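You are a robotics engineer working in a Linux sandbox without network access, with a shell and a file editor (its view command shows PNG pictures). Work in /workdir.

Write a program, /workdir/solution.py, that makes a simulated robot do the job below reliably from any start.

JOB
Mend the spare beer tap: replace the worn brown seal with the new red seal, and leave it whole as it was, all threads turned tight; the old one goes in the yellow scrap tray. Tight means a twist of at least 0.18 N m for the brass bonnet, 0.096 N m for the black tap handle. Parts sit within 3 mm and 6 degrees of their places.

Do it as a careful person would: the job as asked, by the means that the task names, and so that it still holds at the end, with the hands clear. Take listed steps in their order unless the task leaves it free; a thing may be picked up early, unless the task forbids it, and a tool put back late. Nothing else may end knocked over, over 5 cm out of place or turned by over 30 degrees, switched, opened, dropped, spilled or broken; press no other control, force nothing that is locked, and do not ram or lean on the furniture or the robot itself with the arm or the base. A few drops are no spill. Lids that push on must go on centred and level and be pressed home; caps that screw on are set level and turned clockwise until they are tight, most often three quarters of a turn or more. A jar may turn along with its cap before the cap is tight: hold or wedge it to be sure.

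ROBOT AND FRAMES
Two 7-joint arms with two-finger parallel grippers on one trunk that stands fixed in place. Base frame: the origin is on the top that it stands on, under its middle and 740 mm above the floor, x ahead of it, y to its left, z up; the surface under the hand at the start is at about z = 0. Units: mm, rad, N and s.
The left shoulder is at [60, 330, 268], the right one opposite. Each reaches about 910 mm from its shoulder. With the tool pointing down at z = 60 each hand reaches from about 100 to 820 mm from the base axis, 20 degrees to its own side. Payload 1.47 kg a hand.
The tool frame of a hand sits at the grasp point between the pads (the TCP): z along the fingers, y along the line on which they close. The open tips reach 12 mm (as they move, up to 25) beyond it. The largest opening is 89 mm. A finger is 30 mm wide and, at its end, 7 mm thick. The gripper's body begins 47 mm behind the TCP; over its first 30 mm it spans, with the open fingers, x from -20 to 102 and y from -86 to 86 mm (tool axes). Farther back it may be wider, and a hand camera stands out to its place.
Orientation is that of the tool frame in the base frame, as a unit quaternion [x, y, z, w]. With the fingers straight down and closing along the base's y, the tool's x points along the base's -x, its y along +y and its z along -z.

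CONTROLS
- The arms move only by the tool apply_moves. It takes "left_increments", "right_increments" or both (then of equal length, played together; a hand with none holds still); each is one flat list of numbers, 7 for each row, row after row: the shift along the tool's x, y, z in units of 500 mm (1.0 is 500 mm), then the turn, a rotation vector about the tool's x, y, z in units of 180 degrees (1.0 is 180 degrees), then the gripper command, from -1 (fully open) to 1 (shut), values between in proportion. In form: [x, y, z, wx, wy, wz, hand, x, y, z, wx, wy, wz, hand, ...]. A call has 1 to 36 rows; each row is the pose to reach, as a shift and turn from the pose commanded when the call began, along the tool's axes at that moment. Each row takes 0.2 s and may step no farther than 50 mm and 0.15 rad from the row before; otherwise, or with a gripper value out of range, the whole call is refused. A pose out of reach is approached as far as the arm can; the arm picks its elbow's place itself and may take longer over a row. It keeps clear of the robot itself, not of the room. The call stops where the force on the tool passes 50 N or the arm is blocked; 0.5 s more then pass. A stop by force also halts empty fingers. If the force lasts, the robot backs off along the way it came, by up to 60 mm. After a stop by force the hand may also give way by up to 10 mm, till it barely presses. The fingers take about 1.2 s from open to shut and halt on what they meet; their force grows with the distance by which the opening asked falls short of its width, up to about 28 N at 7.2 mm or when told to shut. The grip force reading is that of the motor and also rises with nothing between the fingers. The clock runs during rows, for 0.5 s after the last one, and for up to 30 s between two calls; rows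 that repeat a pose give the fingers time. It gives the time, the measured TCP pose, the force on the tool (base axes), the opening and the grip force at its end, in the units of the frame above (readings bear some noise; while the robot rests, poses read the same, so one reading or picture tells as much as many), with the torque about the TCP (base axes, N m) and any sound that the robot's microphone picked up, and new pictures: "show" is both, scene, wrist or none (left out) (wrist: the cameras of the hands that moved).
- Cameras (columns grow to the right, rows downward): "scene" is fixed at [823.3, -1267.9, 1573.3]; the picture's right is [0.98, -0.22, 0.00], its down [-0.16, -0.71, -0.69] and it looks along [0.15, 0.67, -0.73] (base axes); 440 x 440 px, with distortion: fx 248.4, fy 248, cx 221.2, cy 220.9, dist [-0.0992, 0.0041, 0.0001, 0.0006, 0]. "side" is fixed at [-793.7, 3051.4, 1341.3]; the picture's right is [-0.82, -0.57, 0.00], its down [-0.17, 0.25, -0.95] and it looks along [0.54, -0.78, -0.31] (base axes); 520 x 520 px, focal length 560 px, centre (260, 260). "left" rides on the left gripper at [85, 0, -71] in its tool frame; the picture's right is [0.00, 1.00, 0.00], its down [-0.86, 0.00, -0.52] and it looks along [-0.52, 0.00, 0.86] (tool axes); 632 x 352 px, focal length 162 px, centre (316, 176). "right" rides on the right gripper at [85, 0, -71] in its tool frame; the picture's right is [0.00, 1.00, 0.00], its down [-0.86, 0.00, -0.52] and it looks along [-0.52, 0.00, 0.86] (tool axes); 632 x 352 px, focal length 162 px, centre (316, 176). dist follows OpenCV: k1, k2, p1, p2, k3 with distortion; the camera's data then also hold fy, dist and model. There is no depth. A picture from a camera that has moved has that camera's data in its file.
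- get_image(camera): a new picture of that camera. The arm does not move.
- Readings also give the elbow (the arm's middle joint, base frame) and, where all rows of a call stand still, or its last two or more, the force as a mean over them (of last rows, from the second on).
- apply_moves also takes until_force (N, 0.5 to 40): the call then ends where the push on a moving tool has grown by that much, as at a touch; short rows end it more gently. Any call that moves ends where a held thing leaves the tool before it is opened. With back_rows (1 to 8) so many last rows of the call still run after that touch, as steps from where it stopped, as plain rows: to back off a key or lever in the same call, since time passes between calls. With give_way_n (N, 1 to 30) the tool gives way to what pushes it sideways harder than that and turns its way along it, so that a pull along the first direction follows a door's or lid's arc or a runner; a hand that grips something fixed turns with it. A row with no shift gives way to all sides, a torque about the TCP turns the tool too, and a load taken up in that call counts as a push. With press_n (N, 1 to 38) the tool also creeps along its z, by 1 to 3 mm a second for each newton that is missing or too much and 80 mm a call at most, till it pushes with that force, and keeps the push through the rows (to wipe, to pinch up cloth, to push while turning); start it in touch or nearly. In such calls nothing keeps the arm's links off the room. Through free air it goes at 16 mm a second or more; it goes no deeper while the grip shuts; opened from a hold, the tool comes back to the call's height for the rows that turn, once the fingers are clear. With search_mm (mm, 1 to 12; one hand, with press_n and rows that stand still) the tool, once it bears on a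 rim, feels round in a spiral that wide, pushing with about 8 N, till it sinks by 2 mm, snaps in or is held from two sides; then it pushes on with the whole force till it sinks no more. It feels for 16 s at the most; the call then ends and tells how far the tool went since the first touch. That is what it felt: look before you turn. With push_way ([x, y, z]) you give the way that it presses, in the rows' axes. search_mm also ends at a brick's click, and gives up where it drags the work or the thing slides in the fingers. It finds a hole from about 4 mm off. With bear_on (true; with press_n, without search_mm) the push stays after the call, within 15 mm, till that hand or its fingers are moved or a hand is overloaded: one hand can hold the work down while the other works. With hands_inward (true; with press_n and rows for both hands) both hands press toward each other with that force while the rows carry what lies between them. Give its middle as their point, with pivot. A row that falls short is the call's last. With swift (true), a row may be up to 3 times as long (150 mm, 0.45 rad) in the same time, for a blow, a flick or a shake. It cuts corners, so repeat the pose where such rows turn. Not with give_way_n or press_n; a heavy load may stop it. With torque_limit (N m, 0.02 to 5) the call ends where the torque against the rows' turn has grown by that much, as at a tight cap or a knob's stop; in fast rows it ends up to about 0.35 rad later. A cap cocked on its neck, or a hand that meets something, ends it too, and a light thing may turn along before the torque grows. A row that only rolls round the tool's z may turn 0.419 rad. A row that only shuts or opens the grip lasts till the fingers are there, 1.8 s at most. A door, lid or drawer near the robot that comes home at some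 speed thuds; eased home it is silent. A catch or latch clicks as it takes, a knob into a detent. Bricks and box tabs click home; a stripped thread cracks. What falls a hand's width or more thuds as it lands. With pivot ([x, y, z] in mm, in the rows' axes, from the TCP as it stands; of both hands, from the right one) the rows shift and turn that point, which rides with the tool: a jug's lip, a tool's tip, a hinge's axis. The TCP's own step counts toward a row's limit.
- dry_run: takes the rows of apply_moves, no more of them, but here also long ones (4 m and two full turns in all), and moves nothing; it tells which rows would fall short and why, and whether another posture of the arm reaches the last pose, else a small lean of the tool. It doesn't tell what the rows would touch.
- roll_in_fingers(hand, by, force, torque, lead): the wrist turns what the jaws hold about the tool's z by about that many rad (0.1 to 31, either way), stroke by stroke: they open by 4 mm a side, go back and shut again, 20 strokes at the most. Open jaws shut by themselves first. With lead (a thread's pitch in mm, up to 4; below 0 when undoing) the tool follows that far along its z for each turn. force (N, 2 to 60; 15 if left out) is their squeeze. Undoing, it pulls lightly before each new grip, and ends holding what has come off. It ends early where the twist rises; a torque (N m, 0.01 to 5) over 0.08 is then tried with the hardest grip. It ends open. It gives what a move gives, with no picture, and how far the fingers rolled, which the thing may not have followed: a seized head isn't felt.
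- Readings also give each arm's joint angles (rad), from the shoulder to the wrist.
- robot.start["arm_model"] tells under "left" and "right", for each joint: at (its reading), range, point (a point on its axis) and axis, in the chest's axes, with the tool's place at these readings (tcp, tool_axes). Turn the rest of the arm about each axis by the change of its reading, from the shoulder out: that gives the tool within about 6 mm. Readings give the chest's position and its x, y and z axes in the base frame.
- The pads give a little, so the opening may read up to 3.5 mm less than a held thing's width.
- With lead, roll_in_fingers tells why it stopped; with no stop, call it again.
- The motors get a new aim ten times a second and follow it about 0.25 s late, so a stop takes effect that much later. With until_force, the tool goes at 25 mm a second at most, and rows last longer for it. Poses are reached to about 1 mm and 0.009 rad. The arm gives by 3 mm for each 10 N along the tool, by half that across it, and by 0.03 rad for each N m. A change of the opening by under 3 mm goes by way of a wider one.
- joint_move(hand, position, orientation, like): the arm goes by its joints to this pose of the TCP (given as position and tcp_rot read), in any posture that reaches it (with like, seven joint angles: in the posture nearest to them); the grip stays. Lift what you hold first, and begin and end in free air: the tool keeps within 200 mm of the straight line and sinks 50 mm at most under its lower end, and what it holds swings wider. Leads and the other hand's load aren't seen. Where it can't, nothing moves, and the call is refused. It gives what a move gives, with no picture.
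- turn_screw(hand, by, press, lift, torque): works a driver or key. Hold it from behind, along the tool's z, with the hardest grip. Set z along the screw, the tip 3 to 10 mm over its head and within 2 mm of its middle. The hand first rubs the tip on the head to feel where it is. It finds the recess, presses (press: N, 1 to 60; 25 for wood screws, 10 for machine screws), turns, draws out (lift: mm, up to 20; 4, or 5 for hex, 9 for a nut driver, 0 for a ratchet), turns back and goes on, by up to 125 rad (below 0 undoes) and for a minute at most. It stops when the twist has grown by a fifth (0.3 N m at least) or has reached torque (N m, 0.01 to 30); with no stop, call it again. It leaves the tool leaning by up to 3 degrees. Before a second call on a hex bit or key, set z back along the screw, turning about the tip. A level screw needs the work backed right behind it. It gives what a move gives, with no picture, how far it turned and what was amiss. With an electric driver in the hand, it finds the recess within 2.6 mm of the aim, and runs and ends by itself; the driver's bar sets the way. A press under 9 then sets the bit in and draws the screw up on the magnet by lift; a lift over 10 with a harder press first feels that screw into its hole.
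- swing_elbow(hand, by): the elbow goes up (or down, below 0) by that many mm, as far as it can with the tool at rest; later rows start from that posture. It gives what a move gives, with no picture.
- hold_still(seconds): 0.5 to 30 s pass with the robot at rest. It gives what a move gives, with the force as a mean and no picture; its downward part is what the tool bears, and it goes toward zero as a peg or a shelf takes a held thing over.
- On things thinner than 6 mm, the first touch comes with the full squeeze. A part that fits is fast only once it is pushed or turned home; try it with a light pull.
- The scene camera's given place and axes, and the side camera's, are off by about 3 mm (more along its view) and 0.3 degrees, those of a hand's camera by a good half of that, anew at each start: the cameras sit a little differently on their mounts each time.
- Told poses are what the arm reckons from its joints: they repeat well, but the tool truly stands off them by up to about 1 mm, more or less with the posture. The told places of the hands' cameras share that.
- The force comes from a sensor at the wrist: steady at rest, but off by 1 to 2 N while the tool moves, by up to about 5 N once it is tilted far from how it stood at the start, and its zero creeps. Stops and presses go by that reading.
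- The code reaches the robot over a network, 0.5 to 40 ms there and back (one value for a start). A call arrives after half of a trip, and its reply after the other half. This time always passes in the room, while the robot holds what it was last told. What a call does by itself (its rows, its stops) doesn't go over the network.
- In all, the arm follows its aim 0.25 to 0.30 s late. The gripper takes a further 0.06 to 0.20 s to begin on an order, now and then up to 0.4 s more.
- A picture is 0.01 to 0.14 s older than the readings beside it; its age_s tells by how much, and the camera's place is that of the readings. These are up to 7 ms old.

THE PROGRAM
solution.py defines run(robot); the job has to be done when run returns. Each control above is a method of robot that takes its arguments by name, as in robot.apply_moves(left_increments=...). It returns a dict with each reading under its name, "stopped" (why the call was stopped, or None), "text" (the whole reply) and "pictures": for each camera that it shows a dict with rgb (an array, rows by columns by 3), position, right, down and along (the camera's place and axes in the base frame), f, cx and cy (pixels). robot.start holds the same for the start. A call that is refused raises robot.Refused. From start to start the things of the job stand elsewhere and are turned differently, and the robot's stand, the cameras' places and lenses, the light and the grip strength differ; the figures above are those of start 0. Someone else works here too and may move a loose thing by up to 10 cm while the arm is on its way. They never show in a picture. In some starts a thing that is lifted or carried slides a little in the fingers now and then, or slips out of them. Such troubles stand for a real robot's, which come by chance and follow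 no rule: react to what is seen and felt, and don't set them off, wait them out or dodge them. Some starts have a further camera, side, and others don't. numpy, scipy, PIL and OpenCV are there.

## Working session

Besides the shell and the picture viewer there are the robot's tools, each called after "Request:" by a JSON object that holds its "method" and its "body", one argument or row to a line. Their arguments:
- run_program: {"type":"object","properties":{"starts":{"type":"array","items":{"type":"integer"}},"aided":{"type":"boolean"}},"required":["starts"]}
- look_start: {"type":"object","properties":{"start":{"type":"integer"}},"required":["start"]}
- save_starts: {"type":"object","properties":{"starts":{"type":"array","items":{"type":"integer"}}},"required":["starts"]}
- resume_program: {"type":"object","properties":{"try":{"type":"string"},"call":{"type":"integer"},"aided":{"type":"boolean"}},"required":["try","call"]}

Start 0 reads:
time: 0.0
left_position: [318.5, 35.0, 388.9]
left_tcp_rot: [0.0, 1.0, 0.0, 0.0]
left_wrist_force: [0.0, 0.0, 0.0]
left_moment: [0.0, 0.0, 0.0]
left_opening: 88.7
left_finger_force: 0.0
left_joint angles: [0.714, -0.272, 0.113, 1.857, 0.03, 1.555, -2.32]
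left_elbow: [35.0, 344.0, 563.8]
right_position: [308.2, -241.3, 451.3]
right_tcp_rot: [0.0, 1.0, 0.0, 0.0]
right_wrist_force: [0.0, 0.0, 0.0]
right_moment: [0.0, 0.0, 0.0]
right_opening: 88.7
right_finger_force: 0.2
right_joint angles: [1.164, -0.721, -0.417, 1.915, -0.286, 1.892, -2.391]
right_elbow: [17.1, -483.0, 519.8]
chest position: [-0.1, 0.1, 268.1]
chest axes: [[1.0, -0.0002, 0.0], [0.0002, 1.0, 0.0], [0.0, 0.0, 1.0]]
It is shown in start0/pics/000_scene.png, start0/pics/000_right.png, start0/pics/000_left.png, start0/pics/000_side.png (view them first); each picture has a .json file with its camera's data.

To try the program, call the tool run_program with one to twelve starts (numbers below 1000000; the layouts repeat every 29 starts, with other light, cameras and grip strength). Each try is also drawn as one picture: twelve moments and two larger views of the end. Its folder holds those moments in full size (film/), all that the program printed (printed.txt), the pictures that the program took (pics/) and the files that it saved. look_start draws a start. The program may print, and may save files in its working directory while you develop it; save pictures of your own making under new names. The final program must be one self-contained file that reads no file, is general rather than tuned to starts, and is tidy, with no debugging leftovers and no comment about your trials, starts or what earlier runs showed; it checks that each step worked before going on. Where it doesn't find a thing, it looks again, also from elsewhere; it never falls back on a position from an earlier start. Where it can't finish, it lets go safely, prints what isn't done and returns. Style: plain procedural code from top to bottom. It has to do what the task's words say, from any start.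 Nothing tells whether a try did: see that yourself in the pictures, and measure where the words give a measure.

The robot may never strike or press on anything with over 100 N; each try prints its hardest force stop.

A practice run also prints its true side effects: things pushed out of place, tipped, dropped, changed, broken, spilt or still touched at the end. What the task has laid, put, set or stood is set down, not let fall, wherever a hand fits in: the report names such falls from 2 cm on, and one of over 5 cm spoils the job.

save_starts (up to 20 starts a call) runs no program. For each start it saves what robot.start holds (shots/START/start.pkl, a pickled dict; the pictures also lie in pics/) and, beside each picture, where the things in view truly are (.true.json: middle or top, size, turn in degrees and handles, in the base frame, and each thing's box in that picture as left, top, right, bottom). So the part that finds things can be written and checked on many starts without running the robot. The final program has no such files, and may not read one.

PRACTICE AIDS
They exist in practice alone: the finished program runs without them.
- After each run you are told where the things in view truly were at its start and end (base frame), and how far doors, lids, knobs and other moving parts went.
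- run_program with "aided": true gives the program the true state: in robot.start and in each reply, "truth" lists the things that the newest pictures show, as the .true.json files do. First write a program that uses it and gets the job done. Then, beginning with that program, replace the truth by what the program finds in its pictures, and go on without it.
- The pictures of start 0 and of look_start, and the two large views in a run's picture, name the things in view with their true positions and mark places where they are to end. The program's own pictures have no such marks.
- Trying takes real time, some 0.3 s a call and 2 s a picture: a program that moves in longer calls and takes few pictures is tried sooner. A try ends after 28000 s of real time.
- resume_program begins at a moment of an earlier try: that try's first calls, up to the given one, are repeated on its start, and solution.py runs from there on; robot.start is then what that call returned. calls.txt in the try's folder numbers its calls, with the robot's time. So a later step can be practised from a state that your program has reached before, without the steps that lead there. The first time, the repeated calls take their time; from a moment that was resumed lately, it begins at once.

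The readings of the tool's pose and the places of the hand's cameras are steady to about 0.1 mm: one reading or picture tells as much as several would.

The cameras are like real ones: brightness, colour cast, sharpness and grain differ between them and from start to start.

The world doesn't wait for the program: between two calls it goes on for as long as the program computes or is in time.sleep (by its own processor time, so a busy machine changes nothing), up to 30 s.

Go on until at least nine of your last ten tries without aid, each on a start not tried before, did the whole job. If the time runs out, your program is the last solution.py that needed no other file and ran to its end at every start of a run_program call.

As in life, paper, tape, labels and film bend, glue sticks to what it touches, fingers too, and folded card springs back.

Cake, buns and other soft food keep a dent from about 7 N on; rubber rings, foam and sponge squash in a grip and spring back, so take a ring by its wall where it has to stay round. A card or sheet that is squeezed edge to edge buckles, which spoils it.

```bash
cd /workdir && ls -laR . | head -50 && for f in start0/pics/*.json; do echo $f; cat $f; echo; done
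```

```text
.:
total 16
drwxr-xr-x  4 agent agent 4096 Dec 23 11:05 .
drwxr-xr-x 22 root  root  4096 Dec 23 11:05 ..
drwxr-xr-x  2 agent agent 4096 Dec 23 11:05 pics
drwxr-xr-x  3 agent agent 4096 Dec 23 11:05 start0

./pics:
total 8
drwxr-xr-x 2 agent agent 4096 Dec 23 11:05 .
drwxr-xr-x 4 agent agent 4096 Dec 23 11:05 ..

./start0:
total 12
drwxr-xr-x 3 agent agent 4096 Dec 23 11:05 .
drwxr-xr-x 4 agent agent 4096 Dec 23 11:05 ..
drwxr-xr-x 2 agent agent 4096 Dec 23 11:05 pics

./start0/pics:
total 1516
drwxr-xr-x 2 agent agent   4096 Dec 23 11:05 .
drwxr-xr-x 3 agent agent   4096 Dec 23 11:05 ..
-rw-r--r-- 1 agent agent    192 Jan  1  1970 000_left.json
-rw-r--r-- 1 agent agent 338246 Jan  1  1970 000_left.png
-rw-r--r-- 1 agent agent    192 Jan  1  1970 000_right.json
-rw-r--r-- 1 agent agent 359431 Jan  1  1970 000_right.png
-rw-r--r-- 1 agent agent    276 Jan  1  1970 000_scene.json
-rw-r--r-- 1 agent agent 339953 Jan  1  1970 000_scene.png
-rw-r--r-- 1 agent agent    198 Jan  1  1970 000_side.json
-rw-r--r-- 1 agent agent 485901 Jan  1  1970 000_side.png
start0/pics/000_left.json
{"position": [233.6, 35.4, 460.0], "right": [-0.0018, 1.0, -0.0004], "down": [0.8553, 0.0017, 0.5182], "along": [0.5182, 0.0006, -0.8553], "f": 162.2, "cx": 316.0, "cy": 176.0, "age_s": 0.048}
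start0/pics/000_right.json
{"position": [223.0, -241.0, 521.6], "right": [-0.0009, 1.0, -0.001], "down": [0.855, 0.0012, 0.5186], "along": [0.5186, -0.0005, -0.855], "f": 162.2, "cx": 316.0, "cy": 176.0, "age_s": 0.054}
start0/pics/000_scene.json
{"position": [823.3, -1267.9, 1573.3], "right": [0.9765, -0.2155, 0.0], "down": [-0.1566, -0.7094, -0.6872], "along": [0.1481, 0.6711, -0.7265], "f": 248.4, "cx": 221.2, "cy": 220.9, "fy": 248.0, "dist": [-0.0992, 0.0041, 0.0001, 0.0006, 0], "model": "radial", "age_s": 0.066}
start0/pics/000_side.json
{"position": [-793.7, 3051.4, 1341.3], "right": [-0.822, -0.5695, 0.0], "down": [-0.1742, 0.2514, -0.9521], "along": [0.5422, -0.7826, -0.3059], "f": 559.8, "cx": 260.0, "cy": 260.0, "age_s": 0.082}
```

View /workdir/start0/pics/000_scene.png

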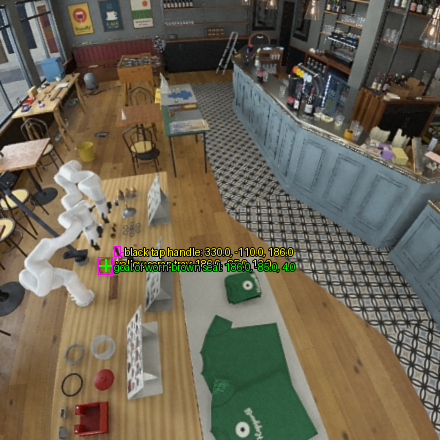

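View /workdir/start0/pics/000_right.png

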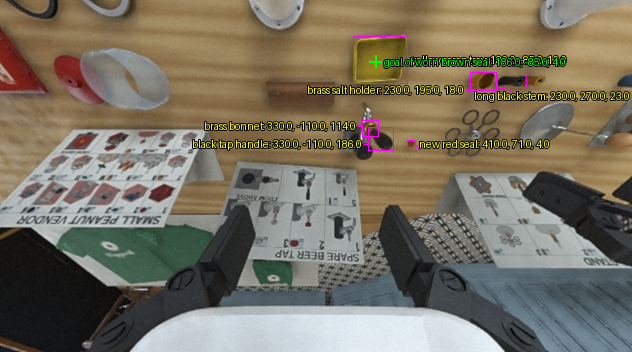

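View /workdir/start0/pics/000_left.png

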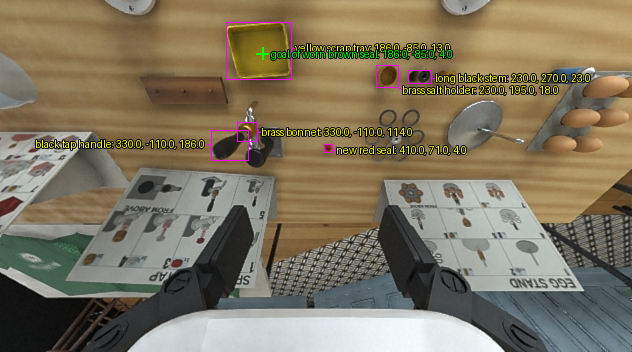

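View /workdir/start0/pics/000_side.png

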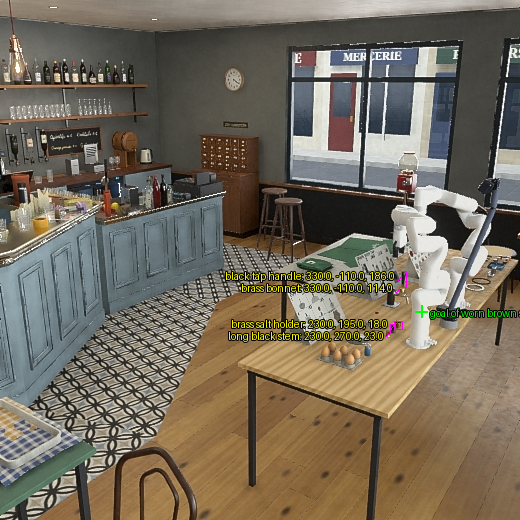

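Request:
{"method": "save_starts", "body": {
  "starts": [0,1,2,3,4,5,6,7,8,9,10,11,12,13,14,15,16,17,18,19]
}}

```text
shots/0: start.pkl, pics/000_scene.true.json, pics/000_right.true.json, pics/000_left.true.json, pics/000_side.true.json
shots/1: start.pkl, pics/000_scene.true.json, pics/000_right.true.json, pics/000_left.true.json, pics/000_side.true.json
shots/2: start.pkl, pics/000_scene.true.json, pics/000_right.true.json, pics/000_left.true.json, pics/000_side.true.json
shots/3: start.pkl, pics/000_scene.true.json, pics/000_right.true.json, pics/000_left.true.json, pics/000_side.true.json
shots/4: start.pkl, pics/000_scene.true.json, pics/000_right.true.json, pics/000_left.true.json, pics/000_side.true.json
shots/5: start.pkl, pics/000_scene.true.json, pics/000_right.true.json, pics/000_left.true.json, pics/000_side.true.json
shots/6: start.pkl, pics/000_scene.true.json, pics/000_right.true.json, pics/000_left.true.json, pics/000_side.true.json
shots/7: start.pkl, pics/000_scene.true.json, pics/000_right.true.json, pics/000_left.true.json, pics/000_side.true.json
shots/8: start.pkl, pics/000_scene.true.json, pics/000_right.true.json, pics/000_left.true.json, pics/000_side.true.json
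shots/9: start.pkl, pics/000_scene.true.json, pics/000_right.true.json, pics/000_left.true.json, pics/000_side.true.json
shots/10: start.pkl, pics/000_scene.true.json, pics/000_right.true.json, pics/000_left.true.json, pics/000_side.true.json
shots/11: start.pkl, pics/000_scene.true.json, pics/000_right.true.json, pics/000_left.true.json, pics/000_side.true.json
shots/12: start.pkl, pics/000_scene.true.json, pics/000_right.true.json, pics/000_left.true.json, pics/000_side.true.json
shots/13: start.pkl, pics/000_scene.true.json, pics/000_right.true.json, pics/000_left.true.json, pics/000_side.true.json
shots/14: start.pkl, pics/000_scene.true.json, pics/000_right.true.json, pics/000_left.true.json, pics/000_side.true.json
shots/15: start.pkl, pics/000_scene.true.json, pics/000_right.true.json, pics/000_left.true.json, pics/000_side.true.json
shots/16: start.pkl, pics/000_scene.true.json, pics/000_right.true.json, pics/000_left.true.json, pics/000_side.true.json
shots/17: start.pkl, pics/000_scene.true.json, pics/000_right.true.json, pics/000_left.true.json, pics/000_side.true.json
shots/18: start.pkl, pics/000_scene.true.json, pics/000_right.true.json, pics/000_left.true.json, pics/000_side.true.json
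shots/19: start.pkl, pics/000_scene.true.json, pics/000_right.true.json, pics/000_left.true.json, pics/000_side.true.json
```

```bash
cd /workdir && ls -R shots | head -40; nproc; free -g; python3 -c "import cv2,scipy,numpy;print(cv2.__version__,scipy.__version__,numpy.__version__)"; pip list 2>/dev/null
```

```text
shots:
0
1
10
11
12
13
14
15
16
17
18
19
2
3
4
5
6
7
8
9

shots/0:
pics
start.pkl

shots/0/pics:
000_left.json
000_left.png
000_left.true.json
000_right.json
000_right.png
000_right.true.json
000_scene.json
000_scene.png
000_scene.true.json
000_side.json
000_side.png
000_side.true.json

2
               total        used        free      shared  buff/cache   available
Mem:               3           0           3           0           0           3
Swap:              0           0           0
4.12.0 1.16.1 2.3.5
```

```bash
cd /workdir && for f in shots/0/pics/*.true.json; do echo $f; cat $f; echo; done; python3 -c "
import pickle
s=pickle.load(open('shots/0/start.pkl','rb'))
for k,v in s.items():
    if k=='pictures':
        for c,p in v.items(): print(c,{a:(b if a!='rgb' else b.shape) for a,b in p.items()})
    else: print(k,repr(v))
"
```

```text
shots/0/pics/000_left.true.json
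{"time_s": 0.0, "things": [{"name": "new red seal", "centre": [410.0, 71.0, 4.0], "size": [22.0, 22.0, 8.0], "yaw": 17.0, "tilt": 0, "foot_top_z": [0.0, 8.0], "box": [324, 144, 332, 152]}, {"name": "brass bonnet", "centre": [330.0, -110.0, 114.0], "size": [34.0, 34.0, 27.0], "yaw": -90.0, "tilt": 0, "foot_top_z": [101.0, 128.0], "box": [237, 122, 257, 141]}, {"name": "black tap handle", "centre": [330.0, -110.0, 186.0], "size": [27.0, 27.0, 96.0], "yaw": -90.0, "tilt": 0, "foot_top_z": [138.0, 234.0], "box": [211, 130, 248, 160]}, {"name": "scrap tray", "top": [186.0, -85.0, 4.0], "size": [114.0, 84.0], "yaw": -86.0}, {"name": "brass salt holder", "centre": [230.0, 195.0, 18.0], "size": [41.0, 41.0, 36.0], "yaw": -90.0, "tilt": 0, "foot_top_z": [0.0, 36.0], "box": [376, 65, 398, 87]}, {"name": "yellow scrap tray", "centre": [186.0, -85.0, 13.0], "size": [120.0, 90.0, 26.0], "yaw": -86.0, "tilt": 0, "foot_top_z": [0.0, 26.0], "box": [226, 22, 291, 79]}, {"name": "long black stem", "centre": [230.0, 270.0, 23.0], "size": [23.0, 23.0, 46.0], "yaw": -90.0, "tilt": 0, "foot_top_z": [0.0, 46.0], "box": [408, 70, 431, 83]}]}
shots/0/pics/000_right.true.json
{"time_s": 0.0, "things": [{"name": "new red seal", "centre": [410.0, 71.0, 4.0], "size": [22.0, 22.0, 8.0], "yaw": 17.0, "tilt": 0, "foot_top_z": [0.0, 8.0], "box": [407, 140, 415, 147]}, {"name": "brass bonnet", "centre": [330.0, -110.0, 114.0], "size": [34.0, 34.0, 27.0], "yaw": -90.0, "tilt": 0, "foot_top_z": [101.0, 128.0], "box": [362, 120, 378, 136]}, {"name": "black tap handle", "centre": [330.0, -110.0, 186.0], "size": [27.0, 27.0, 96.0], "yaw": -90.0, "tilt": 0, "foot_top_z": [138.0, 234.0], "box": [368, 127, 393, 150]}, {"name": "scrap tray", "top": [186.0, -85.0, 4.0], "size": [114.0, 84.0], "yaw": -86.0}, {"name":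 "brass salt holder", "centre": [230.0, 195.0, 18.0], "size": [41.0, 41.0, 36.0], "yaw": -90.0, "tilt": 0, "foot_top_z": [0.0, 36.0], "box": [470, 72, 496, 90]}, {"name": "yellow scrap tray", "centre": [186.0, -85.0, 13.0], "size": [120.0, 90.0, 26.0], "yaw": -86.0, "tilt": 0, "foot_top_z": [0.0, 26.0], "box": [353, 36, 407, 83]}, {"name": "long black stem", "centre": [230.0, 270.0, 23.0], "size": [23.0, 23.0, 46.0], "yaw": -90.0, "tilt": 0, "foot_top_z": [0.0, 46.0], "box": [497, 75, 526, 87]}]}
shots/0/pics/000_scene.true.json
{"time_s": 0.0, "things": [{"name": "new red seal", "centre": [410.0, 71.0, 4.0], "size": [22.0, 22.0, 8.0], "yaw": 17.0, "tilt": 0, "foot_top_z": [0.0, 8.0]}, {"name": "brass bonnet", "centre": [330.0, -110.0, 114.0], "size": [34.0, 34.0, 27.0], "yaw": -90.0, "tilt": 0, "foot_top_z": [101.0, 128.0]}, {"name": "black tap handle", "centre": [330.0, -110.0, 186.0], "size": [27.0, 27.0, 96.0], "yaw": -90.0, "tilt": 0, "foot_top_z": [138.0, 234.0], "box": [114, 246, 120, 256]}, {"name": "scrap tray", "top": [186.0, -85.0, 4.0], "size": [114.0, 84.0], "yaw": -86.0}, {"name": "brass salt holder", "centre": [230.0, 195.0, 18.0], "size": [41.0, 41.0, 36.0], "yaw": -90.0, "tilt": 0, "foot_top_z": [0.0, 36.0]}, {"name": "yellow scrap tray", "centre": [186.0, -85.0, 13.0], "size": [120.0, 90.0, 26.0], "yaw": -86.0, "tilt": 0, "foot_top_z": [0.0, 26.0], "box": [98, 257, 112, 274]}, {"name": "long black stem", "centre": [230.0, 270.0, 23.0], "size": [23.0, 23.0, 46.0], "yaw": -90.0, "tilt": 0, "foot_top_z": [0.0, 46.0]}]}
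shots/0/pics/000_side.true.json
{"time_s": 0.0, "things": [{"name": "new red seal", "centre": [410.0, 71.0, 4.0], "size": [22.0, 22.0, 8.0], "yaw": 17.0, "tilt": 0, "foot_top_z": [0.0, 8.0]}, {"name": "brass bonnet", "centre": [330.0, -110.0, 114.0], "size": [34.0, 34.0, 27.0], "yaw": -90.0, "tilt": 0, "foot_top_z": [101.0, 128.0], "box": [399, 287, 405, 293]}, {"name": "black tap handle", "centre": [330.0, -110.0, 186.0], "size": [27.0, 27.0, 96.0], "yaw": -90.0, "tilt": 0, "foot_top_z": [138.0, 234.0], "box": [401, 271, 406, 287]}, {"name": "scrap tray", "top": [186.0, -85.0, 4.0], "size": [114.0, 84.0], "yaw": -86.0}, {"name": "brass salt holder", "centre": [230.0, 195.0, 18.0], "size": [41.0, 41.0, 36.0], "yaw": -90.0, "tilt": 0, "foot_top_z": [0.0, 36.0], "box": [394, 321, 402, 329]}, {"name": "yellow scrap tray", "centre": [186.0, -85.0, 13.0], "size": [120.0, 90.0, 26.0], "yaw": -86.0, "tilt": 0, "foot_top_z": [0.0, 26.0]}, {"name": "long black stem", "centre": [230.0, 270.0, 23.0], "size": [23.0, 23.0, 46.0], "yaw": -90.0, "tilt": 0, "foot_top_z": [0.0, 46.0], "box": [390, 324, 395, 333]}]}
stopped None
text 'time: 0.0\nleft_position: [318.5, 35.0, 388.9]\nleft_tcp_rot: [0.0, 1.0, 0.0, 0.0]\nleft_wrist_force: [0.0, 0.0, 0.0]\nleft_moment: [0.0, 0.0, 0.0]\nleft_opening: 88.7\nleft_finger_force: 0.0\nleft_joint angles: [0.714, -0.272, 0.113, 1.857, 0.03, 1.555, -2.32]\nleft_elbow: [35.0, 344.0, 563.8]\nright_position: [308.2, -241.3, 451.3]\nright_tcp_rot: [0.0, 1.0, 0.0, 0.0]\nright_wrist_force: [0.0, 0.0, 0.0]\nright_moment: [0.0, 0.0, 0.0]\nright_opening: 88.7\nright_finger_force: 0.2\nright_joint angles: [1.164, -0.721, -0.417, 1.915, -0.286, 1.892, -2.391]\nright_elbow: [17.1, -483.0, 519.8]\nchest position: [-0.1, 0.1, 268.1]\nchest axes: [[1.0, -0.0002, 0.0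], [0.0002, 1.0, 0.0], [0.0, 0.0, 1.0]]'
time 0.0
left_position [318.5, 35.0, 388.9]
left_tcp_rot [0.0, 1.0, 0.0, 0.0]
left_wrist_force [0.0, 0.0, 0.0]
left_moment [0.0, 0.0, 0.0]
left_opening 88.7
left_finger_force 0.0
left_joint angles [0.714, -0.272, 0.113, 1.857, 0.03, 1.555, -2.32]
left_elbow [35.0, 344.0, 563.8]
right_position [308.2, -241.3, 451.3]
right_tcp_rot [0.0, 1.0, 0.0, 0.0]
right_wrist_force [0.0, 0.0, 0.0]
right_moment [0.0, 0.0, 0.0]
right_opening 88.7
right_finger_force 0.2
right_joint angles [1.164, -0.721, -0.417, 1.915, -0.286, 1.892, -2.391]
right_elbow [17.1, -483.0, 519.8]
chest position [-0.1, 0.1, 268.1]
chest axes [[1.0, -0.0002, 0.0], [0.0002, 1.0, 0.0], [0.0, 0.0, 1.0]]
scene {'position': array([  823.3, -1267.9,  1573.3]), 'right': array([ 0.9765, -0.2155,  0.    ]), 'down': array([-0.1566, -0.7094, -0.6872]), 'along': array([ 0.1481,  0.6711, -0.7265]), 'f': 248.4, 'cx': 221.2, 'cy': 220.9, 'fy': 248.0, 'dist': array([-0.0992,  0.0041,  0.0001,  0.0006,  0.    ]), 'model': 'radial', 'age_s': 0.066, 'rgb': (440, 440, 3)}
right {'position': array([ 223. , -241. ,  521.6]), 'right': array([-9.e-04,  1.e+00, -1.e-03]), 'down': array([0.855 , 0.0012, 0.5186]), 'along': array([ 5.186e-01, -5.000e-04, -8.550e-01]), 'f': 162.2, 'cx': 316.0, 'cy': 176.0, 'age_s': 0.054, 'rgb': (352, 632, 3)}
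left {'position': array([233.6,  35.4, 460. ]), 'right': array([-1.8e-03,  1.0e+00, -4.0e-04]), 'down': array([0.8553, 0.0017, 0.5182]), 'along': array([ 5.182e-01,  6.000e-04, -8.553e-01]), 'f': 162.2, 'cx': 316.0, 'cy': 176.0, 'age_s': 0.048, 'rgb': (352, 632, 3)}
side {'position': array([-793.7, 3051.4, 1341.3]), 'right': array([-0.822 , -0.5695,  0.    ]), 'down': array([-0.1742,  0.2514, -0.9521]), 'along': array([ 0.5422, -0.7826, -0.3059]), 'f': 559.8, 'cx': 260.0, 'cy': 260.0, 'age_s': 0.082, 'rgb': (520, 520, 3)}
arm_model {'left': {'at': [0.71419, -0.27157, 0.11275, 1.8579, 0.03037, 1.55422, -2.31867], 'range': [[-3.05433, 3.05433], [-2.02458, 2.05949], [-3.05433, 3.05433], [-0.05236, 3.15905], [-3.05433, 3.05433], [-1.65806, 3.10669], [-3.05433, 3.05433]], 'point': [[60.0, 330.0, 0.0], [60.0, 330.0, 0.0], [0.6, 381.5, 282.3], [34.7, 344.1, 296.3], [266.9, 90.6, 367.9], [266.9, 90.6, 367.9], [318.6, 34.9, 270.9]], 'axis': [[0.0, 0.0, -1.0], [0.655, 0.7556, 0.0], [0.2027, -0.1757, -0.9633], [0.7328, 0.6798, 0.0302], [-0.6804, 0.7327, 0.017], [0.7328, 0.6805, -0.0002], [0.0005, -0.0003, 1.0]], 'slides': [False, False, False, False, False, False, False], 'tcp': [318.5, 35.0, 121.1], 'tool_axes': [[-1.0, -0.0005, 0.0005], [-0.0005, 1.0, 0.0003], [-0.0005, 0.0003, -1.0]]}, 'right': {'at': [1.16448, -0.72047, -0.41678, 1.91463, -0.28571, 1.89159, -2.3904], 'range': [[-3.05433, 3.05433], [-2.02458, 2.05949], [-3.05433, 3.05433], [-0.05236, 3.15905], [-3.05433, 3.05433], [-1.65806, 3.10669], [-3.05433, 3.05433]], 'point': [[60.0, -330.0, 0.0], [60.0, -330.0, 0.0], [-16.4, -507.6, 220.2], [17.4, -482.8, 251.9], [252.8, -292.9, 430.3], [252.8, -292.9, 430.3], [308.3, -241.1, 333.2]], 'axis': [[0.0, 0.0, 1.0], [-0.9186, 0.3953, 0.0], [-0.2608, -0.606, 0.7515], [-0.7196, 0.6409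, 0.2671], [0.6938, 0.6478, 0.3147], [-0.6824, 0.731, -0.0004], [-0.0001, -0.0007, -1.0]], 'slides': [False, False, False, False, False, False, False], 'tcp': [308.3, -241.2, 183.4], 'tool_axes': [[-1.0, 0.0001, 0.0001], [0.0001, 1.0, -0.0007], [-0.0001, -0.0007, -1.0]]}}
```

Request:
{"method": "save_starts", "body": {
  "starts": [20,21,22,23,24,25,26,27,28]
}}

```text
shots/20: start.pkl, pics/000_scene.true.json, pics/000_right.true.json, pics/000_left.true.json, pics/000_side.true.json
shots/21: start.pkl, pics/000_scene.true.json, pics/000_right.true.json, pics/000_left.true.json, pics/000_side.true.json
shots/22: start.pkl, pics/000_scene.true.json, pics/000_right.true.json, pics/000_left.true.json, pics/000_side.true.json
shots/23: start.pkl, pics/000_scene.true.json, pics/000_right.true.json, pics/000_left.true.json, pics/000_side.true.json
shots/24: start.pkl, pics/000_scene.true.json, pics/000_right.true.json, pics/000_left.true.json, pics/000_side.true.json
shots/25: start.pkl, pics/000_scene.true.json, pics/000_right.true.json, pics/000_left.true.json, pics/000_side.true.json
shots/26: start.pkl, pics/000_scene.true.json, pics/000_right.true.json, pics/000_left.true.json, pics/000_side.true.json
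shots/27: start.pkl, pics/000_scene.true.json, pics/000_right.true.json, pics/000_left.true.json, pics/000_side.true.json
shots/28: start.pkl, pics/000_scene.true.json, pics/000_right.true.json, pics/000_left.true.json, pics/000_side.true.json
```

```bash
cd /workdir && mkdir -p dev view && cat > dev/summ.py <<'E'
import json,pickle,glob
import numpy as np
from PIL import Image
for s in range(29):
    th={}
    for f in glob.glob(f'shots/{s}/pics/*.true.json'):
        for t in json.load(open(f))['things']: th[t['name']]=t
    st=pickle.load(open(f'shots/{s}/start.pkl','rb'))
    print(s,'L',st['left_position'],st['left_tcp_rot'],'R',st['right_position'],st['right_tcp_rot'],st['chest position'],st['left']['f'],st['right']['f'],'dist' in st['left'],st['left']['rgb'].shape)
    for n,t in th.items():
        print('    ',n,t.get('centre',t.get('top')),t['size'],t['yaw'],t.get('foot_top_z'))
E
python3 dev/summ.py
```

```text
Traceback (most recent call last):
  File "/workdir/dev/summ.py", line 9, in <module>
    print(s,'L',st['left_position'],st['left_tcp_rot'],'R',st['right_position'],st['right_tcp_rot'],st['chest position'],st['left']['f'],st['right']['f'],'dist' in st['left'],st['left']['rgb'].shape)
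                                                                                                                         ~~^^^^^^^^
KeyError: 'left'
```

```bash
cd /workdir && sed -i "s/st\['left'\]/st['pictures']['left']/g; s/st\['right'\]/st['pictures']['right']/g" dev/summ.py && python3 dev/summ.py
```

```text
0 L [318.5, 35.0, 388.9] [0.0, 1.0, 0.0, 0.0] R [308.2, -241.3, 451.3] [0.0, 1.0, 0.0, 0.0] [-0.1, 0.1, 268.1] 162.2 162.2 False (352, 632, 3)
     new red seal [410.0, 71.0, 4.0] [22.0, 22.0, 8.0] 17.0 [0.0, 8.0]
     brass bonnet [330.0, -110.0, 114.0] [34.0, 34.0, 27.0] -90.0 [101.0, 128.0]
     black tap handle [330.0, -110.0, 186.0] [27.0, 27.0, 96.0] -90.0 [138.0, 234.0]
     scrap tray [186.0, -85.0, 4.0] [114.0, 84.0] -86.0 None
     brass salt holder [230.0, 195.0, 18.0] [41.0, 41.0, 36.0] -90.0 [0.0, 36.0]
     yellow scrap tray [186.0, -85.0, 13.0] [120.0, 90.0, 26.0] -86.0 [0.0, 26.0]
     long black stem [230.0, 270.0, 23.0] [23.0, 23.0, 46.0] -90.0 [0.0, 46.0]
1 L [376.4, 108.9, 415.9] [0.0, 1.0, 0.0, 0.0] R [349.2, -178.7, 509.4] [0.001, 1.0, 0.001, 0.002] [0.1, 0.0, 267.9] 162.2 162.2 False (352, 632, 3)
     new red seal [328.0, 114.0, 4.0] [22.0, 22.0, 8.0] 89.0 [0.0, 8.0]
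     brass bonnet [330.0, -110.0, 114.0] [34.0, 34.0, 27.0] -90.0 [101.0, 128.0]
     black tap handle [330.0, -110.0, 186.0] [27.0, 27.0, 96.0] -90.0 [138.0, 234.0]
     scrap tray [476.0, 43.0, 4.0] [114.0, 84.0] -66.0 None
     yellow scrap tray [476.0, 43.0, 13.0] [120.0, 90.0, 26.0] -66.0 [0.0, 26.0]
     brass salt holder [230.0, 195.0, 18.0] [41.0, 41.0, 36.0] -90.0 [0.0, 36.0]
     egg carrier [380.0, 260.0, 9.0] [169.0, 152.0, 18.0] -90.0 [0.0, 18.0]
     long black stem [230.0, 270.0, 23.0] [23.0, 23.0, 46.0] -90.0 [0.0, 46.0]
2 L [368.3, 132.7, 510.6] [0.0, 1.0, 0.001, 0.001] R [334.3, -203.8, 469.1] [0.0, 1.0, 0.0, 0.001] [-0.0, -0.1, 267.9] 162.2 162.2 False (352, 632, 3)
     new red seal [394.0, 39.0, 4.0] [22.0, 22.0, 8.0] 112.0 [0.0, 8.0]
     brass bonnet [280.0, -60.0, 114.0] [34.0, 34.0, 27.0] -90.0 [101.0, 128.0]
     black tap handle [280.0, -60.0, 186.0] [27.0, 27.0, 96.0] -90.0 [138.0, 234.0]
     scrap tray [223.0, 78.0, 4.0] [114.0, 84.0] -56.0 None
     beer tap leaflet [530.0, -272.0, 133.0] [420.0, 193.0, 265.0] -90.0 [0.0, 265.0]
3 L [321.8, 224.0, 449.9] [0.0, 1.0, 0.0, 0.0] R [383.3, -80.0, 441.1] [0.0, 1.0, 0.0, 0.001] [-0.2, -0.0, 268.0] 162.2 162.2 False (352, 632, 3)
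     new red seal [247.0, 132.0, 4.0] [22.0, 22.0, 8.0] 33.0 [0.0, 8.0]
     brass bonnet [330.0, 40.0, 114.0] [34.0, 34.0, 27.0] -90.0 [101.0, 128.0]
     black tap handle [330.0, 40.0, 186.0] [27.0, 27.0, 96.0] -90.0 [138.0, 234.0]
     scrap tray [396.0, 200.0, 4.0] [114.0, 84.0] 104.0 None
     beer tap leaflet [594.0, -175.0, 133.0] [420.0, 193.0, 265.0] -86.0 [0.0, 265.0]
     yellow scrap tray [396.0, 200.0, 13.0] [120.0, 90.0, 26.0] 104.0 [0.0, 26.0]
4 L [352.1, 171.7, 438.9] [0.003, 1.0, 0.001, 0.001] R [350.0, -176.6, 445.8] [0.001, 1.0, 0.0, 0.0] [-0.1, -0.1, 268.0] 162.2 162.2 False (352, 632, 3)
     new red seal [278.0, 55.0, 4.0] [22.0, 22.0, 8.0] -3.0 [0.0, 8.0]
     brass bonnet [280.0, -10.0, 114.0] [34.0, 34.0, 27.0] -90.0 [101.0, 128.0]
     black tap handle [280.0, -10.0, 186.0] [27.0, 27.0, 96.0] -90.0 [138.0, 234.0]
     scrap tray [166.0, 11.0, 4.0] [114.0, 84.0] -169.0 None
     beer tap leaflet [507.0, -175.0, 133.0] [420.0, 193.0, 265.0] -84.0 [0.0, 265.0]
5 L [367.6, 134.1, 440.9] [0.0, 1.0, 0.001, -0.001] R [366.9, -137.0, 502.2] [-0.001, 1.0, -0.002, 0.0] [-0.0, -0.0, 268.1] 162.2 162.2 False (352, 632, 3)
     new red seal [391.0, 47.0, 4.0] [22.0, 22.0, 8.0] -45.0 [0.0, 8.0]
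     brass bonnet [330.0, -60.0, 114.0] [34.0, 34.0, 27.0] -90.0 [101.0, 128.0]
     black tap handle [330.0, -60.0, 186.0] [27.0, 27.0, 96.0] -90.0 [138.0, 234.0]
     scrap tray [497.0, 93.0, 4.0] [114.0, 84.0] -87.0 None
6 L [287.9, 265.4, 451.3] [0.0, 1.0, 0.0, 0.0] R [319.7, -17.0, 483.8] [-0.001, 1.0, 0.0, 0.001] [-0.2, 0.1, 268.0] 162.2 162.2 False (352, 632, 3)
     new red seal [358.0, 237.0, 4.0] [22.0, 22.0, 8.0] -6.0 [0.0, 8.0]
     brass bonnet [330.0, 90.0, 114.0] [34.0, 34.0, 27.0] -90.0 [101.0, 128.0]
     black tap handle [330.0, 90.0, 186.0] [27.0, 27.0, 96.0] -90.0 [138.0, 234.0]
     scrap tray [207.0, 93.0, 4.0] [114.0, 84.0] -92.0 None
7 L [300.6, 250.0, 459.5] [0.001, 1.0, 0.0, 0.001] R [390.2, -38.9, 462.9] [0.0, 1.0, 0.001, 0.001] [-0.1, 0.0, 268.0] 162.2 162.2 False (352, 632, 3)
     new red seal [290.0, 88.0, 4.0] [22.0, 22.0, 8.0] -5.0 [0.0, 8.0]
     brass bonnet [330.0, 40.0, 114.0] [34.0, 34.0, 27.0] -90.0 [101.0, 128.0]
     black tap handle [330.0, 40.0, 186.0] [27.0, 27.0, 96.0] -90.0 [138.0, 234.0]
     scrap tray [444.0, 181.0, 4.0] [114.0, 84.0] 111.0 None
     beer tap leaflet [593.0, -134.0, 133.0] [420.0, 193.0, 265.0] -88.0 [0.0, 265.0]
8 L [381.7, 482.4, 418.4] [0.0, 1.0, 0.0, 0.0] R [319.2, 25.7, 388.9] [0.0, 1.0, 0.0, 0.0] [-0.1, -0.0, 268.0] 162.2 162.2 False (352, 632, 3)
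     new red seal [180.0, 133.0, 4.0] [22.0, 22.0, 8.0] -93.0 [0.0, 8.0]
     brass bonnet [280.0, 90.0, 114.0] [34.0, 34.0, 27.0] -90.0 [101.0, 128.0]
     black tap handle [280.0, 90.0, 186.0] [27.0, 27.0, 96.0] -90.0 [138.0, 234.0]
     scrap tray [376.0, 277.0, 4.0] [114.0, 84.0] 138.0 None
     beer tap leaflet [546.0, -81.0, 133.0] [420.0, 193.0, 265.0] -89.0 [0.0, 265.0]
     peg board [210.0, -85.0, 10.0] [190.0, 60.0, 19.0] -90.0 [0.0, 19.0]
     egg carrier [330.0, 460.0, 9.0] [169.0, 152.0, 18.0] -90.0 [0.0, 18.0]
     egg stand leaflet [569.0, 670.0, 133.0] [420.0, 193.0, 265.0] -90.0 [0.0, 265.0]
     long black stem [180.0, 470.0, 23.0] [23.0, 23.0, 46.0] -90.0 [0.0, 46.0]
9 L [338.2, 199.1, 497.4] [-0.001, 1.0, 0.001, -0.001] R [378.0, -100.3, 488.7] [-0.001, 1.0, 0.0, 0.0] [0.0, 0.0, 268.1] 162.2 162.2 False (352, 632, 3)
     new red seal [173.0, -23.0, 4.0] [22.0, 22.0, 8.0] -145.0 [0.0, 8.0]
     brass bonnet [280.0, -10.0, 114.0] [34.0, 34.0, 27.0] -90.0 [101.0, 128.0]
     black tap handle [280.0, -10.0, 186.0] [27.0, 27.0, 96.0] -90.0 [138.0, 234.0]
     scrap tray [260.0, 135.0, 4.0] [114.0, 84.0] 59.0 None
     beer tap leaflet [529.0, -201.0, 133.0] [420.0, 193.0, 265.0] -92.0 [0.0, 265.0]
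10 L [337.3, 199.3, 500.9] [0.0, 1.0, 0.0, 0.0] R [377.8, -102.9, 437.3] [0.001, 1.0, 0.0, 0.0] [0.1, 0.1, 268.0] 162.2 162.2 False (352, 632, 3)
     new red seal [320.0, -10.0, 4.0] [22.0, 22.0, 8.0] 10.0 [0.0, 8.0]
     brass bonnet [330.0, 40.0, 114.0] [34.0, 34.0, 27.0] -90.0 [101.0, 128.0]
     black tap handle [330.0, 40.0, 186.0] [27.0, 27.0, 96.0] -90.0 [138.0, 234.0]
     scrap tray [307.0, 124.0, 4.0] [114.0, 84.0] -141.0 None
     beer tap leaflet [543.0, -197.0, 133.0] [420.0, 193.0, 265.0] -101.0 [0.0, 265.0]
     peg board [260.0, -135.0, 10.0] [190.0, 60.0, 19.0] -90.0 [0.0, 19.0]
11 L [308.1, 242.1, 446.5] [-0.001, 1.0, -0.002, 0.001] R [319.1, -30.9, 484.8] [0.0, 1.0, 0.0, 0.0] [-0.2, 0.0, 268.1] 162.2 162.2 False (352, 632, 3)
     new red seal [354.0, 165.0, 4.0] [22.0, 22.0, 8.0] -168.0 [0.0, 8.0]
     brass bonnet [330.0, 40.0, 114.0] [34.0, 34.0, 27.0] -90.0 [101.0, 128.0]
     black tap handle [330.0, 40.0, 186.0] [27.0, 27.0, 96.0] -90.0 [138.0, 234.0]
     scrap tray [490.0, 163.0, 4.0] [114.0, 84.0] -124.0 None
     brass salt holder [230.0, 345.0, 18.0] [41.0, 41.0, 36.0] -90.0 [0.0, 36.0]
12 L [320.7, -5.0, 462.5] [-0.001, 1.0, 0.0, 0.0] R [358.1, -487.1, 413.8] [0.0, 1.0, 0.0, 0.0] [0.2, -0.2, 268.1] 162.2 162.2 False (352, 632, 3)
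     new red seal [214.0, -336.0, 4.0] [22.0, 22.0, 8.0] -26.0 [0.0, 8.0]
     brass bonnet [330.0, -410.0, 114.0] [34.0, 34.0, 27.0] -90.0 [101.0, 128.0]
     black tap handle [330.0, -410.0, 186.0] [27.0, 27.0, 96.0] -90.0 [138.0, 234.0]
     scrap tray [408.0, -230.0, 4.0] [114.0, 84.0] -175.0 None
     beer tap leaflet [569.0, -650.0, 133.0] [420.0, 193.0, 265.0] -96.0 [0.0, 265.0]
     peg board [260.0, -585.0, 10.0] [190.0, 60.0, 19.0] -90.0 [0.0, 19.0]
     long black stem [230.0, -30.0, 23.0] [23.0, 23.0, 46.0] -90.0 [0.0, 46.0]
13 L [373.8, 115.1, 416.6] [0.0, 1.0, 0.0, -0.001] R [359.9, -154.8, 417.6] [0.001, 1.0, 0.0, 0.0] [-0.0, -0.0, 268.1] 162.2 162.2 False (352, 632, 3)
     new red seal [194.0, -4.0, 4.0] [22.0, 22.0, 8.0] -131.0 [0.0, 8.0]
     brass bonnet [330.0, -60.0, 114.0] [34.0, 34.0, 27.0] -90.0 [101.0, 128.0]
     black tap handle [330.0, -60.0, 186.0] [27.0, 27.0, 96.0] -90.0 [138.0, 234.0]
     scrap tray [328.0, 92.0, 4.0] [114.0, 84.0] 147.0 None
     beer tap leaflet [561.0, -226.0, 133.0] [420.0, 193.0, 265.0] -93.0 [0.0, 265.0]
     yellow scrap tray [328.0, 92.0, 13.0] [120.0, 90.0, 26.0] 147.0 [0.0, 26.0]
     peg board [260.0, -235.0, 10.0] [190.0, 60.0, 19.0] -90.0 [0.0, 19.0]
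     brass salt holder [230.0, 245.0, 18.0] [41.0, 41.0, 36.0] -90.0 [0.0, 36.0]
14 L [284.7, 268.7, 414.5] [0.0, 1.0, 0.0, 0.0] R [391.7, 1.0, 438.7] [0.001, 1.0, 0.0, 0.0] [-0.1, -0.2, 267.9] 162.2 162.2 False (352, 632, 3)
     new red seal [207.0, 203.0, 4.0] [22.0, 22.0, 8.0] 130.0 [0.0, 8.0]
     brass bonnet [330.0, 90.0, 114.0] [34.0, 34.0, 27.0] -90.0 [101.0, 128.0]
     black tap handle [330.0, 90.0, 186.0] [27.0, 27.0, 96.0] -90.0 [138.0, 234.0]
     scrap tray [162.0, 108.0, 4.0] [114.0, 84.0] -1.0 None
     beer tap leaflet [522.0, -96.0, 133.0] [420.0, 193.0, 265.0] -100.0 [0.0, 265.0]
     brass salt holder [230.0, 395.0, 18.0] [41.0, 41.0, 36.0] -90.0 [0.0, 36.0]
     long black stem [230.0, 470.0, 23.0] [23.0, 23.0, 46.0] -90.0 [0.0, 46.0]
15 L [382.9, 80.9, 430.1] [0.0, 1.0, 0.0, 0.0] R [296.4, -256.3, 454.9] [0.001, 1.0, -0.001, 0.0] [-0.1, -0.0, 268.2] 162.2 162.2 False (352, 632, 3)
     new red seal [132.0, 33.0, 4.0] [22.0, 22.0, 8.0] 143.0 [0.0, 8.0]
     brass bonnet [280.0, -110.0, 114.0] [34.0, 34.0, 27.0] -90.0 [101.0, 128.0]
     black tap handle [280.0, -110.0, 186.0] [27.0, 27.0, 96.0] -90.0 [138.0, 234.0]
     scrap tray [255.0, -48.0, 4.0] [114.0, 84.0] -110.0 None
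     beer tap leaflet [534.0, -354.0, 133.0] [420.0, 193.0, 265.0] -84.0 [0.0, 265.0]
16 L [320.6, 224.9, 432.1] [0.0, 1.0, 0.001, 0.0] R [318.3, -38.1, 481.0] [0.0, 1.0, 0.0, 0.001] [0.1, 0.2, 268.0] 162.2 162.2 False (352, 632, 3)
     new red seal [360.0, -31.0, 4.0] [22.0, 22.0, 8.0] -2.0 [0.0, 8.0]
     brass bonnet [330.0, 90.0, 114.0] [34.0, 34.0, 27.0] -90.0 [101.0, 128.0]
     black tap handle [330.0, 90.0, 186.0] [27.0, 27.0, 96.0] -90.0 [138.0, 234.0]
     scrap tray [364.0, 255.0, 4.0] [114.0, 84.0] 10.0 None
     yellow scrap tray [364.0, 255.0, 13.0] [120.0, 90.0, 26.0] 10.0 [0.0, 26.0]
17 L [319.9, -3.6, 476.2] [0.001, 1.0, 0.0, -0.001] R [269.8, -283.8, 498.3] [0.0, 1.0, 0.0, 0.0] [0.1, -0.0, 268.0] 162.2 162.2 False (352, 632, 3)
     new red seal [297.0, -228.0, 4.0] [22.0, 22.0, 8.0] -177.0 [0.0, 8.0]
     brass bonnet [330.0, -210.0, 114.0] [34.0, 34.0, 27.0] -90.0 [101.0, 128.0]
     black tap handle [330.0, -210.0, 186.0] [27.0, 27.0, 96.0] -90.0 [138.0, 234.0]
     scrap tray [146.0, -78.0, 4.0] [114.0, 84.0] 61.0 None
18 L [456.8, 72.2, 472.9] [0.0, 1.0, 0.0, -0.001] R [312.7, -235.8, 515.9] [0.0, 1.0, 0.0, -0.001] [0.2, -0.1, 268.0] 162.2 162.2 False (352, 632, 3)
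     new red seal [269.0, 27.0, 4.0] [22.0, 22.0, 8.0] 20.0 [0.0, 8.0]
     brass bonnet [330.0, -110.0, 114.0] [34.0, 34.0, 27.0] -90.0 [101.0, 128.0]
     black tap handle [330.0, -110.0, 186.0] [27.0, 27.0, 96.0] -90.0 [138.0, 234.0]
     scrap tray [199.0, -88.0, 4.0] [114.0, 84.0] 82.0 None
19 L [345.8, 183.0, 411.2] [0.001, 1.0, 0.0, 0.0] R [384.1, -76.4, 455.0] [0.001, 1.0, 0.0, 0.0] [-0.1, -0.0, 268.1] 162.2 162.2 False (352, 632, 3)
     new red seal [343.0, 162.0, 4.0] [22.0, 22.0, 8.0] -13.0 [0.0, 8.0]
     brass bonnet [280.0, -10.0, 114.0] [34.0, 34.0, 27.0] -90.0 [101.0, 128.0]
     black tap handle [280.0, -10.0, 186.0] [27.0, 27.0, 96.0] -90.0 [138.0, 234.0]
     scrap tray [159.0, 86.0, 4.0] [114.0, 84.0] -43.0 None
     beer tap leaflet [535.0, -191.0, 133.0] [420.0, 193.0, 265.0] -98.0 [0.0, 265.0]
     brass salt holder [180.0, 295.0, 18.0] [41.0, 41.0, 36.0] -90.0 [0.0, 36.0]
     egg carrier [330.0, 360.0, 9.0] [169.0, 152.0, 18.0] -90.0 [0.0, 18.0]
20 L [360.0, 154.1, 455.3] [0.0, 1.0, 0.0, -0.001] R [377.1, -106.0, 483.8] [0.001, 1.0, 0.0, 0.001] [-0.0, 0.0, 267.9] 162.2 162.2 False (352, 632, 3)
     new red seal [370.0, 113.0, 4.0] [22.0, 22.0, 8.0] 114.0 [0.0, 8.0]
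     brass bonnet [330.0, -10.0, 114.0] [34.0, 34.0, 27.0] -90.0 [101.0, 128.0]
     black tap handle [330.0, -10.0, 186.0] [27.0, 27.0, 96.0] -90.0 [138.0, 234.0]
     scrap tray [480.0, 129.0, 4.0] [114.0, 84.0] -86.0 None
21 L [309.9, 81.5, 500.1] [0.0, 1.0, 0.0, 0.0] R [355.8, -164.2, 469.0] [0.0, 1.0, 0.0, 0.0] [0.1, -0.1, 268.0] 162.2 162.2 False (352, 632, 3)
     new red seal [324.0, 143.0, 4.0] [22.0, 22.0, 8.0] -115.0 [0.0, 8.0]
     brass bonnet [330.0, -110.0, 114.0] [34.0, 34.0, 27.0] -90.0 [101.0, 128.0]
     black tap handle [330.0, -110.0, 186.0] [27.0, 27.0, 96.0] -90.0 [138.0, 234.0]
     scrap tray [364.0, 36.0, 4.0] [114.0, 84.0] -23.0 None
22 L [362.8, 146.3, 484.9] [0.0, 1.0, 0.0, 0.001] R [332.5, -206.4, 470.3] [0.0, 1.0, 0.0, 0.0] [-0.1, 0.0, 268.0] 162.2 162.2 False (352, 632, 3)
     new red seal [135.0, -4.0, 4.0] [22.0, 22.0, 8.0] -6.0 [0.0, 8.0]
     brass bonnet [280.0, -60.0, 114.0] [34.0, 34.0, 27.0] -90.0 [101.0, 128.0]
     black tap handle [280.0, -60.0, 186.0] [27.0, 27.0, 96.0] -90.0 [138.0, 234.0]
     scrap tray [314.0, 107.0, 4.0] [114.0, 84.0] 175.0 None
     beer tap leaflet [521.0, -248.0, 133.0] [420.0, 193.0, 265.0] -97.0 [0.0, 265.0]
23 L [322.1, 222.7, 411.6] [0.0, 1.0, 0.0, 0.0] R [318.8, -36.0, 483.5] [0.001, 1.0, 0.0, 0.0] [0.2, -0.0, 267.9] 162.2 162.2 False (352, 632, 3)
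     new red seal [318.0, 114.0, 4.0] [22.0, 22.0, 8.0] 108.0 [0.0, 8.0]
     brass bonnet [330.0, 40.0, 114.0] [34.0, 34.0, 27.0] -90.0 [101.0, 128.0]
     black tap handle [330.0, 40.0, 186.0] [27.0, 27.0, 96.0] -90.0 [138.0, 234.0]
     scrap tray [472.0, 205.0, 4.0] [114.0, 84.0] -89.0 None
     brass salt holder [230.0, 345.0, 18.0] [41.0, 41.0, 36.0] -90.0 [0.0, 36.0]
     yellow scrap tray [472.0, 205.0, 13.0] [120.0, 90.0, 26.0] -89.0 [0.0, 26.0]
     long black stem [230.0, 420.0, 23.0] [23.0, 23.0, 46.0] -90.0 [0.0, 46.0]
24 L [317.5, 39.4, 390.0] [-0.001, 1.0, 0.0, 0.0] R [312.2, -235.9, 425.4] [-0.001, 1.0, 0.0, 0.0] [0.0, 0.0, 268.0] 162.2 162.2 False (352, 632, 3)
     new red seal [446.0, 2.0, 4.0] [22.0, 22.0, 8.0] -149.0 [0.0, 8.0]
     brass bonnet [330.0, -110.0, 114.0] [34.0, 34.0, 27.0] -90.0 [101.0, 128.0]
     black tap handle [330.0, -110.0, 186.0] [27.0, 27.0, 96.0] -90.0 [138.0, 234.0]
     scrap tray [167.0, -42.0, 4.0] [114.0, 84.0] -71.0 None
     brass salt holder [230.0, 195.0, 18.0] [41.0, 41.0, 36.0] -90.0 [0.0, 36.0]
     yellow scrap tray [167.0, -42.0, 13.0] [120.0, 90.0, 26.0] -71.0 [0.0, 26.0]
     peg board [260.0, -285.0, 10.0] [190.0, 60.0, 19.0] -90.0 [0.0, 19.0]
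     beer tap leaflet [558.0, -359.0, 133.0] [420.0, 193.0, 265.0] -90.0 [0.0, 265.0]
     long black stem [230.0, 270.0, 23.0] [23.0, 23.0, 46.0] -90.0 [0.0, 46.0]
     egg carrier [380.0, 260.0, 9.0] [169.0, 152.0, 18.0] -90.0 [0.0, 18.0]
25 L [305.3, 245.8, 460.4] [0.0, 1.0, 0.0, 0.001] R [319.8, 16.1, 439.0] [0.0, 1.0, 0.0, 0.0] [0.1, 0.1, 268.1] 162.2 162.2 False (352, 632, 3)
     new red seal [326.0, 2.0, 4.0] [22.0, 22.0, 8.0] -50.0 [0.0, 8.0]
     brass bonnet [280.0, 90.0, 114.0] [34.0, 34.0, 27.0] -90.0 [101.0, 128.0]
     black tap handle [280.0, 90.0, 186.0] [27.0, 27.0, 96.0] -90.0 [138.0, 234.0]
     scrap tray [250.0, 269.0, 4.0] [114.0, 84.0] -96.0 None
     beer tap leaflet [485.0, -71.0, 133.0] [420.0, 193.0, 265.0] -90.0 [0.0, 266.0]
26 L [375.6, 109.8, 415.8] [0.0, 1.0, 0.0, 0.0] R [326.9, -215.1, 464.8] [0.0, 1.0, -0.001, -0.003] [0.1, 0.0, 268.0] 162.2 162.2 False (352, 632, 3)
     new red seal [121.0, 86.0, 4.0] [22.0, 22.0, 8.0] -145.0 [0.0, 8.0]
     brass bonnet [280.0, -110.0, 114.0] [34.0, 34.0, 27.0] -90.0 [101.0, 128.0]
     black tap handle [280.0, -110.0, 186.0] [27.0, 27.0, 96.0] -90.0 [138.0, 234.0]
     scrap tray [269.0, 61.0, 4.0] [114.0, 84.0] 130.0 None
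     beer tap leaflet [471.0, -311.0, 133.0] [420.0, 193.0, 265.0] -103.0 [0.0, 265.0]
     yellow scrap tray [269.0, 61.0, 13.0] [120.0, 90.0, 26.0] 130.0 [0.0, 26.0]
     egg carrier [330.0, 260.0, 9.0] [169.0, 152.0, 18.0] -90.0 [0.0, 18.0]
27 L [340.2, 193.7, 434.2] [0.0, 1.0, 0.0, -0.001] R [379.2, -98.6, 483.3] [0.001, 1.0, 0.0, 0.0] [0.0, -0.0, 268.0] 162.2 162.2 False (352, 632, 3)
     new red seal [268.0, 199.0, 4.0] [22.0, 22.0, 8.0] -101.0 [0.0, 8.0]
     brass bonnet [330.0, -10.0, 114.0] [34.0, 34.0, 27.0] -90.0 [101.0, 128.0]
     black tap handle [330.0, -10.0, 186.0] [27.0, 27.0, 96.0] -90.0 [138.0, 234.0]
     scrap tray [266.0, 70.0, 4.0] [114.0, 84.0] -77.0 None
     brass salt holder [230.0, 295.0, 18.0] [41.0, 41.0, 36.0] -90.0 [0.0, 36.0]
28 L [379.6, 98.3, 452.7] [0.0, 1.0, -0.001, 0.0] R [334.2, -204.1, 474.6] [0.0, 1.0, 0.0, 0.0] [0.2, -0.2, 268.0] 162.2 162.2 False (352, 632, 3)
     new red seal [233.0, 117.0, 4.0] [22.0, 22.0, 8.0] 135.0 [0.0, 8.0]
     brass bonnet [330.0, -110.0, 114.0] [34.0, 34.0, 27.0] -90.0 [101.0, 128.0]
     black tap handle [330.0, -110.0, 186.0] [27.0, 27.0, 96.0] -90.0 [138.0, 234.0]
     scrap tray [339.0, 37.0, 4.0] [114.0, 84.0] 156.0 None
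```

```bash
cd /workdir && cat > dev/mont.py <<'E'
import sys
from PIL import Image
def mont(files,cols,out,scale=1,crop=None):
    ims=[Image.open(f).convert('RGB') if isinstance(f,str) else Image.fromarray(f) for f in files]
    if crop: ims=[i.crop(crop) for i in ims]
    ims=[i.resize((int(i.width*scale),int(i.height*scale)),Image.LANCZOS) for i in ims]
    w=max(i.width for i in ims);h=max(i.height for i in ims)
    M=Image.new('RGB',(w*cols,h*((len(ims)+cols-1)//cols)))
    for k,i in enumerate(ims): M.paste(i,((k%cols)*w,(k//cols)*h))
    M.save(out)
if __name__=='__main__':
    out=sys.argv[1];cols=int(sys.argv[2]);scale=float(sys.argv[3]);crop=None if sys.argv[4]=='-' else tuple(map(int,sys.argv[4].split(',')))
    mont(sys.argv[5:],cols,out,scale,crop)
E
python3 dev/mont.py view/a.png 2 1.4 - shots/{4,7,10,17}/pics/000_{right,left}.png
```

```text
(no output)
```

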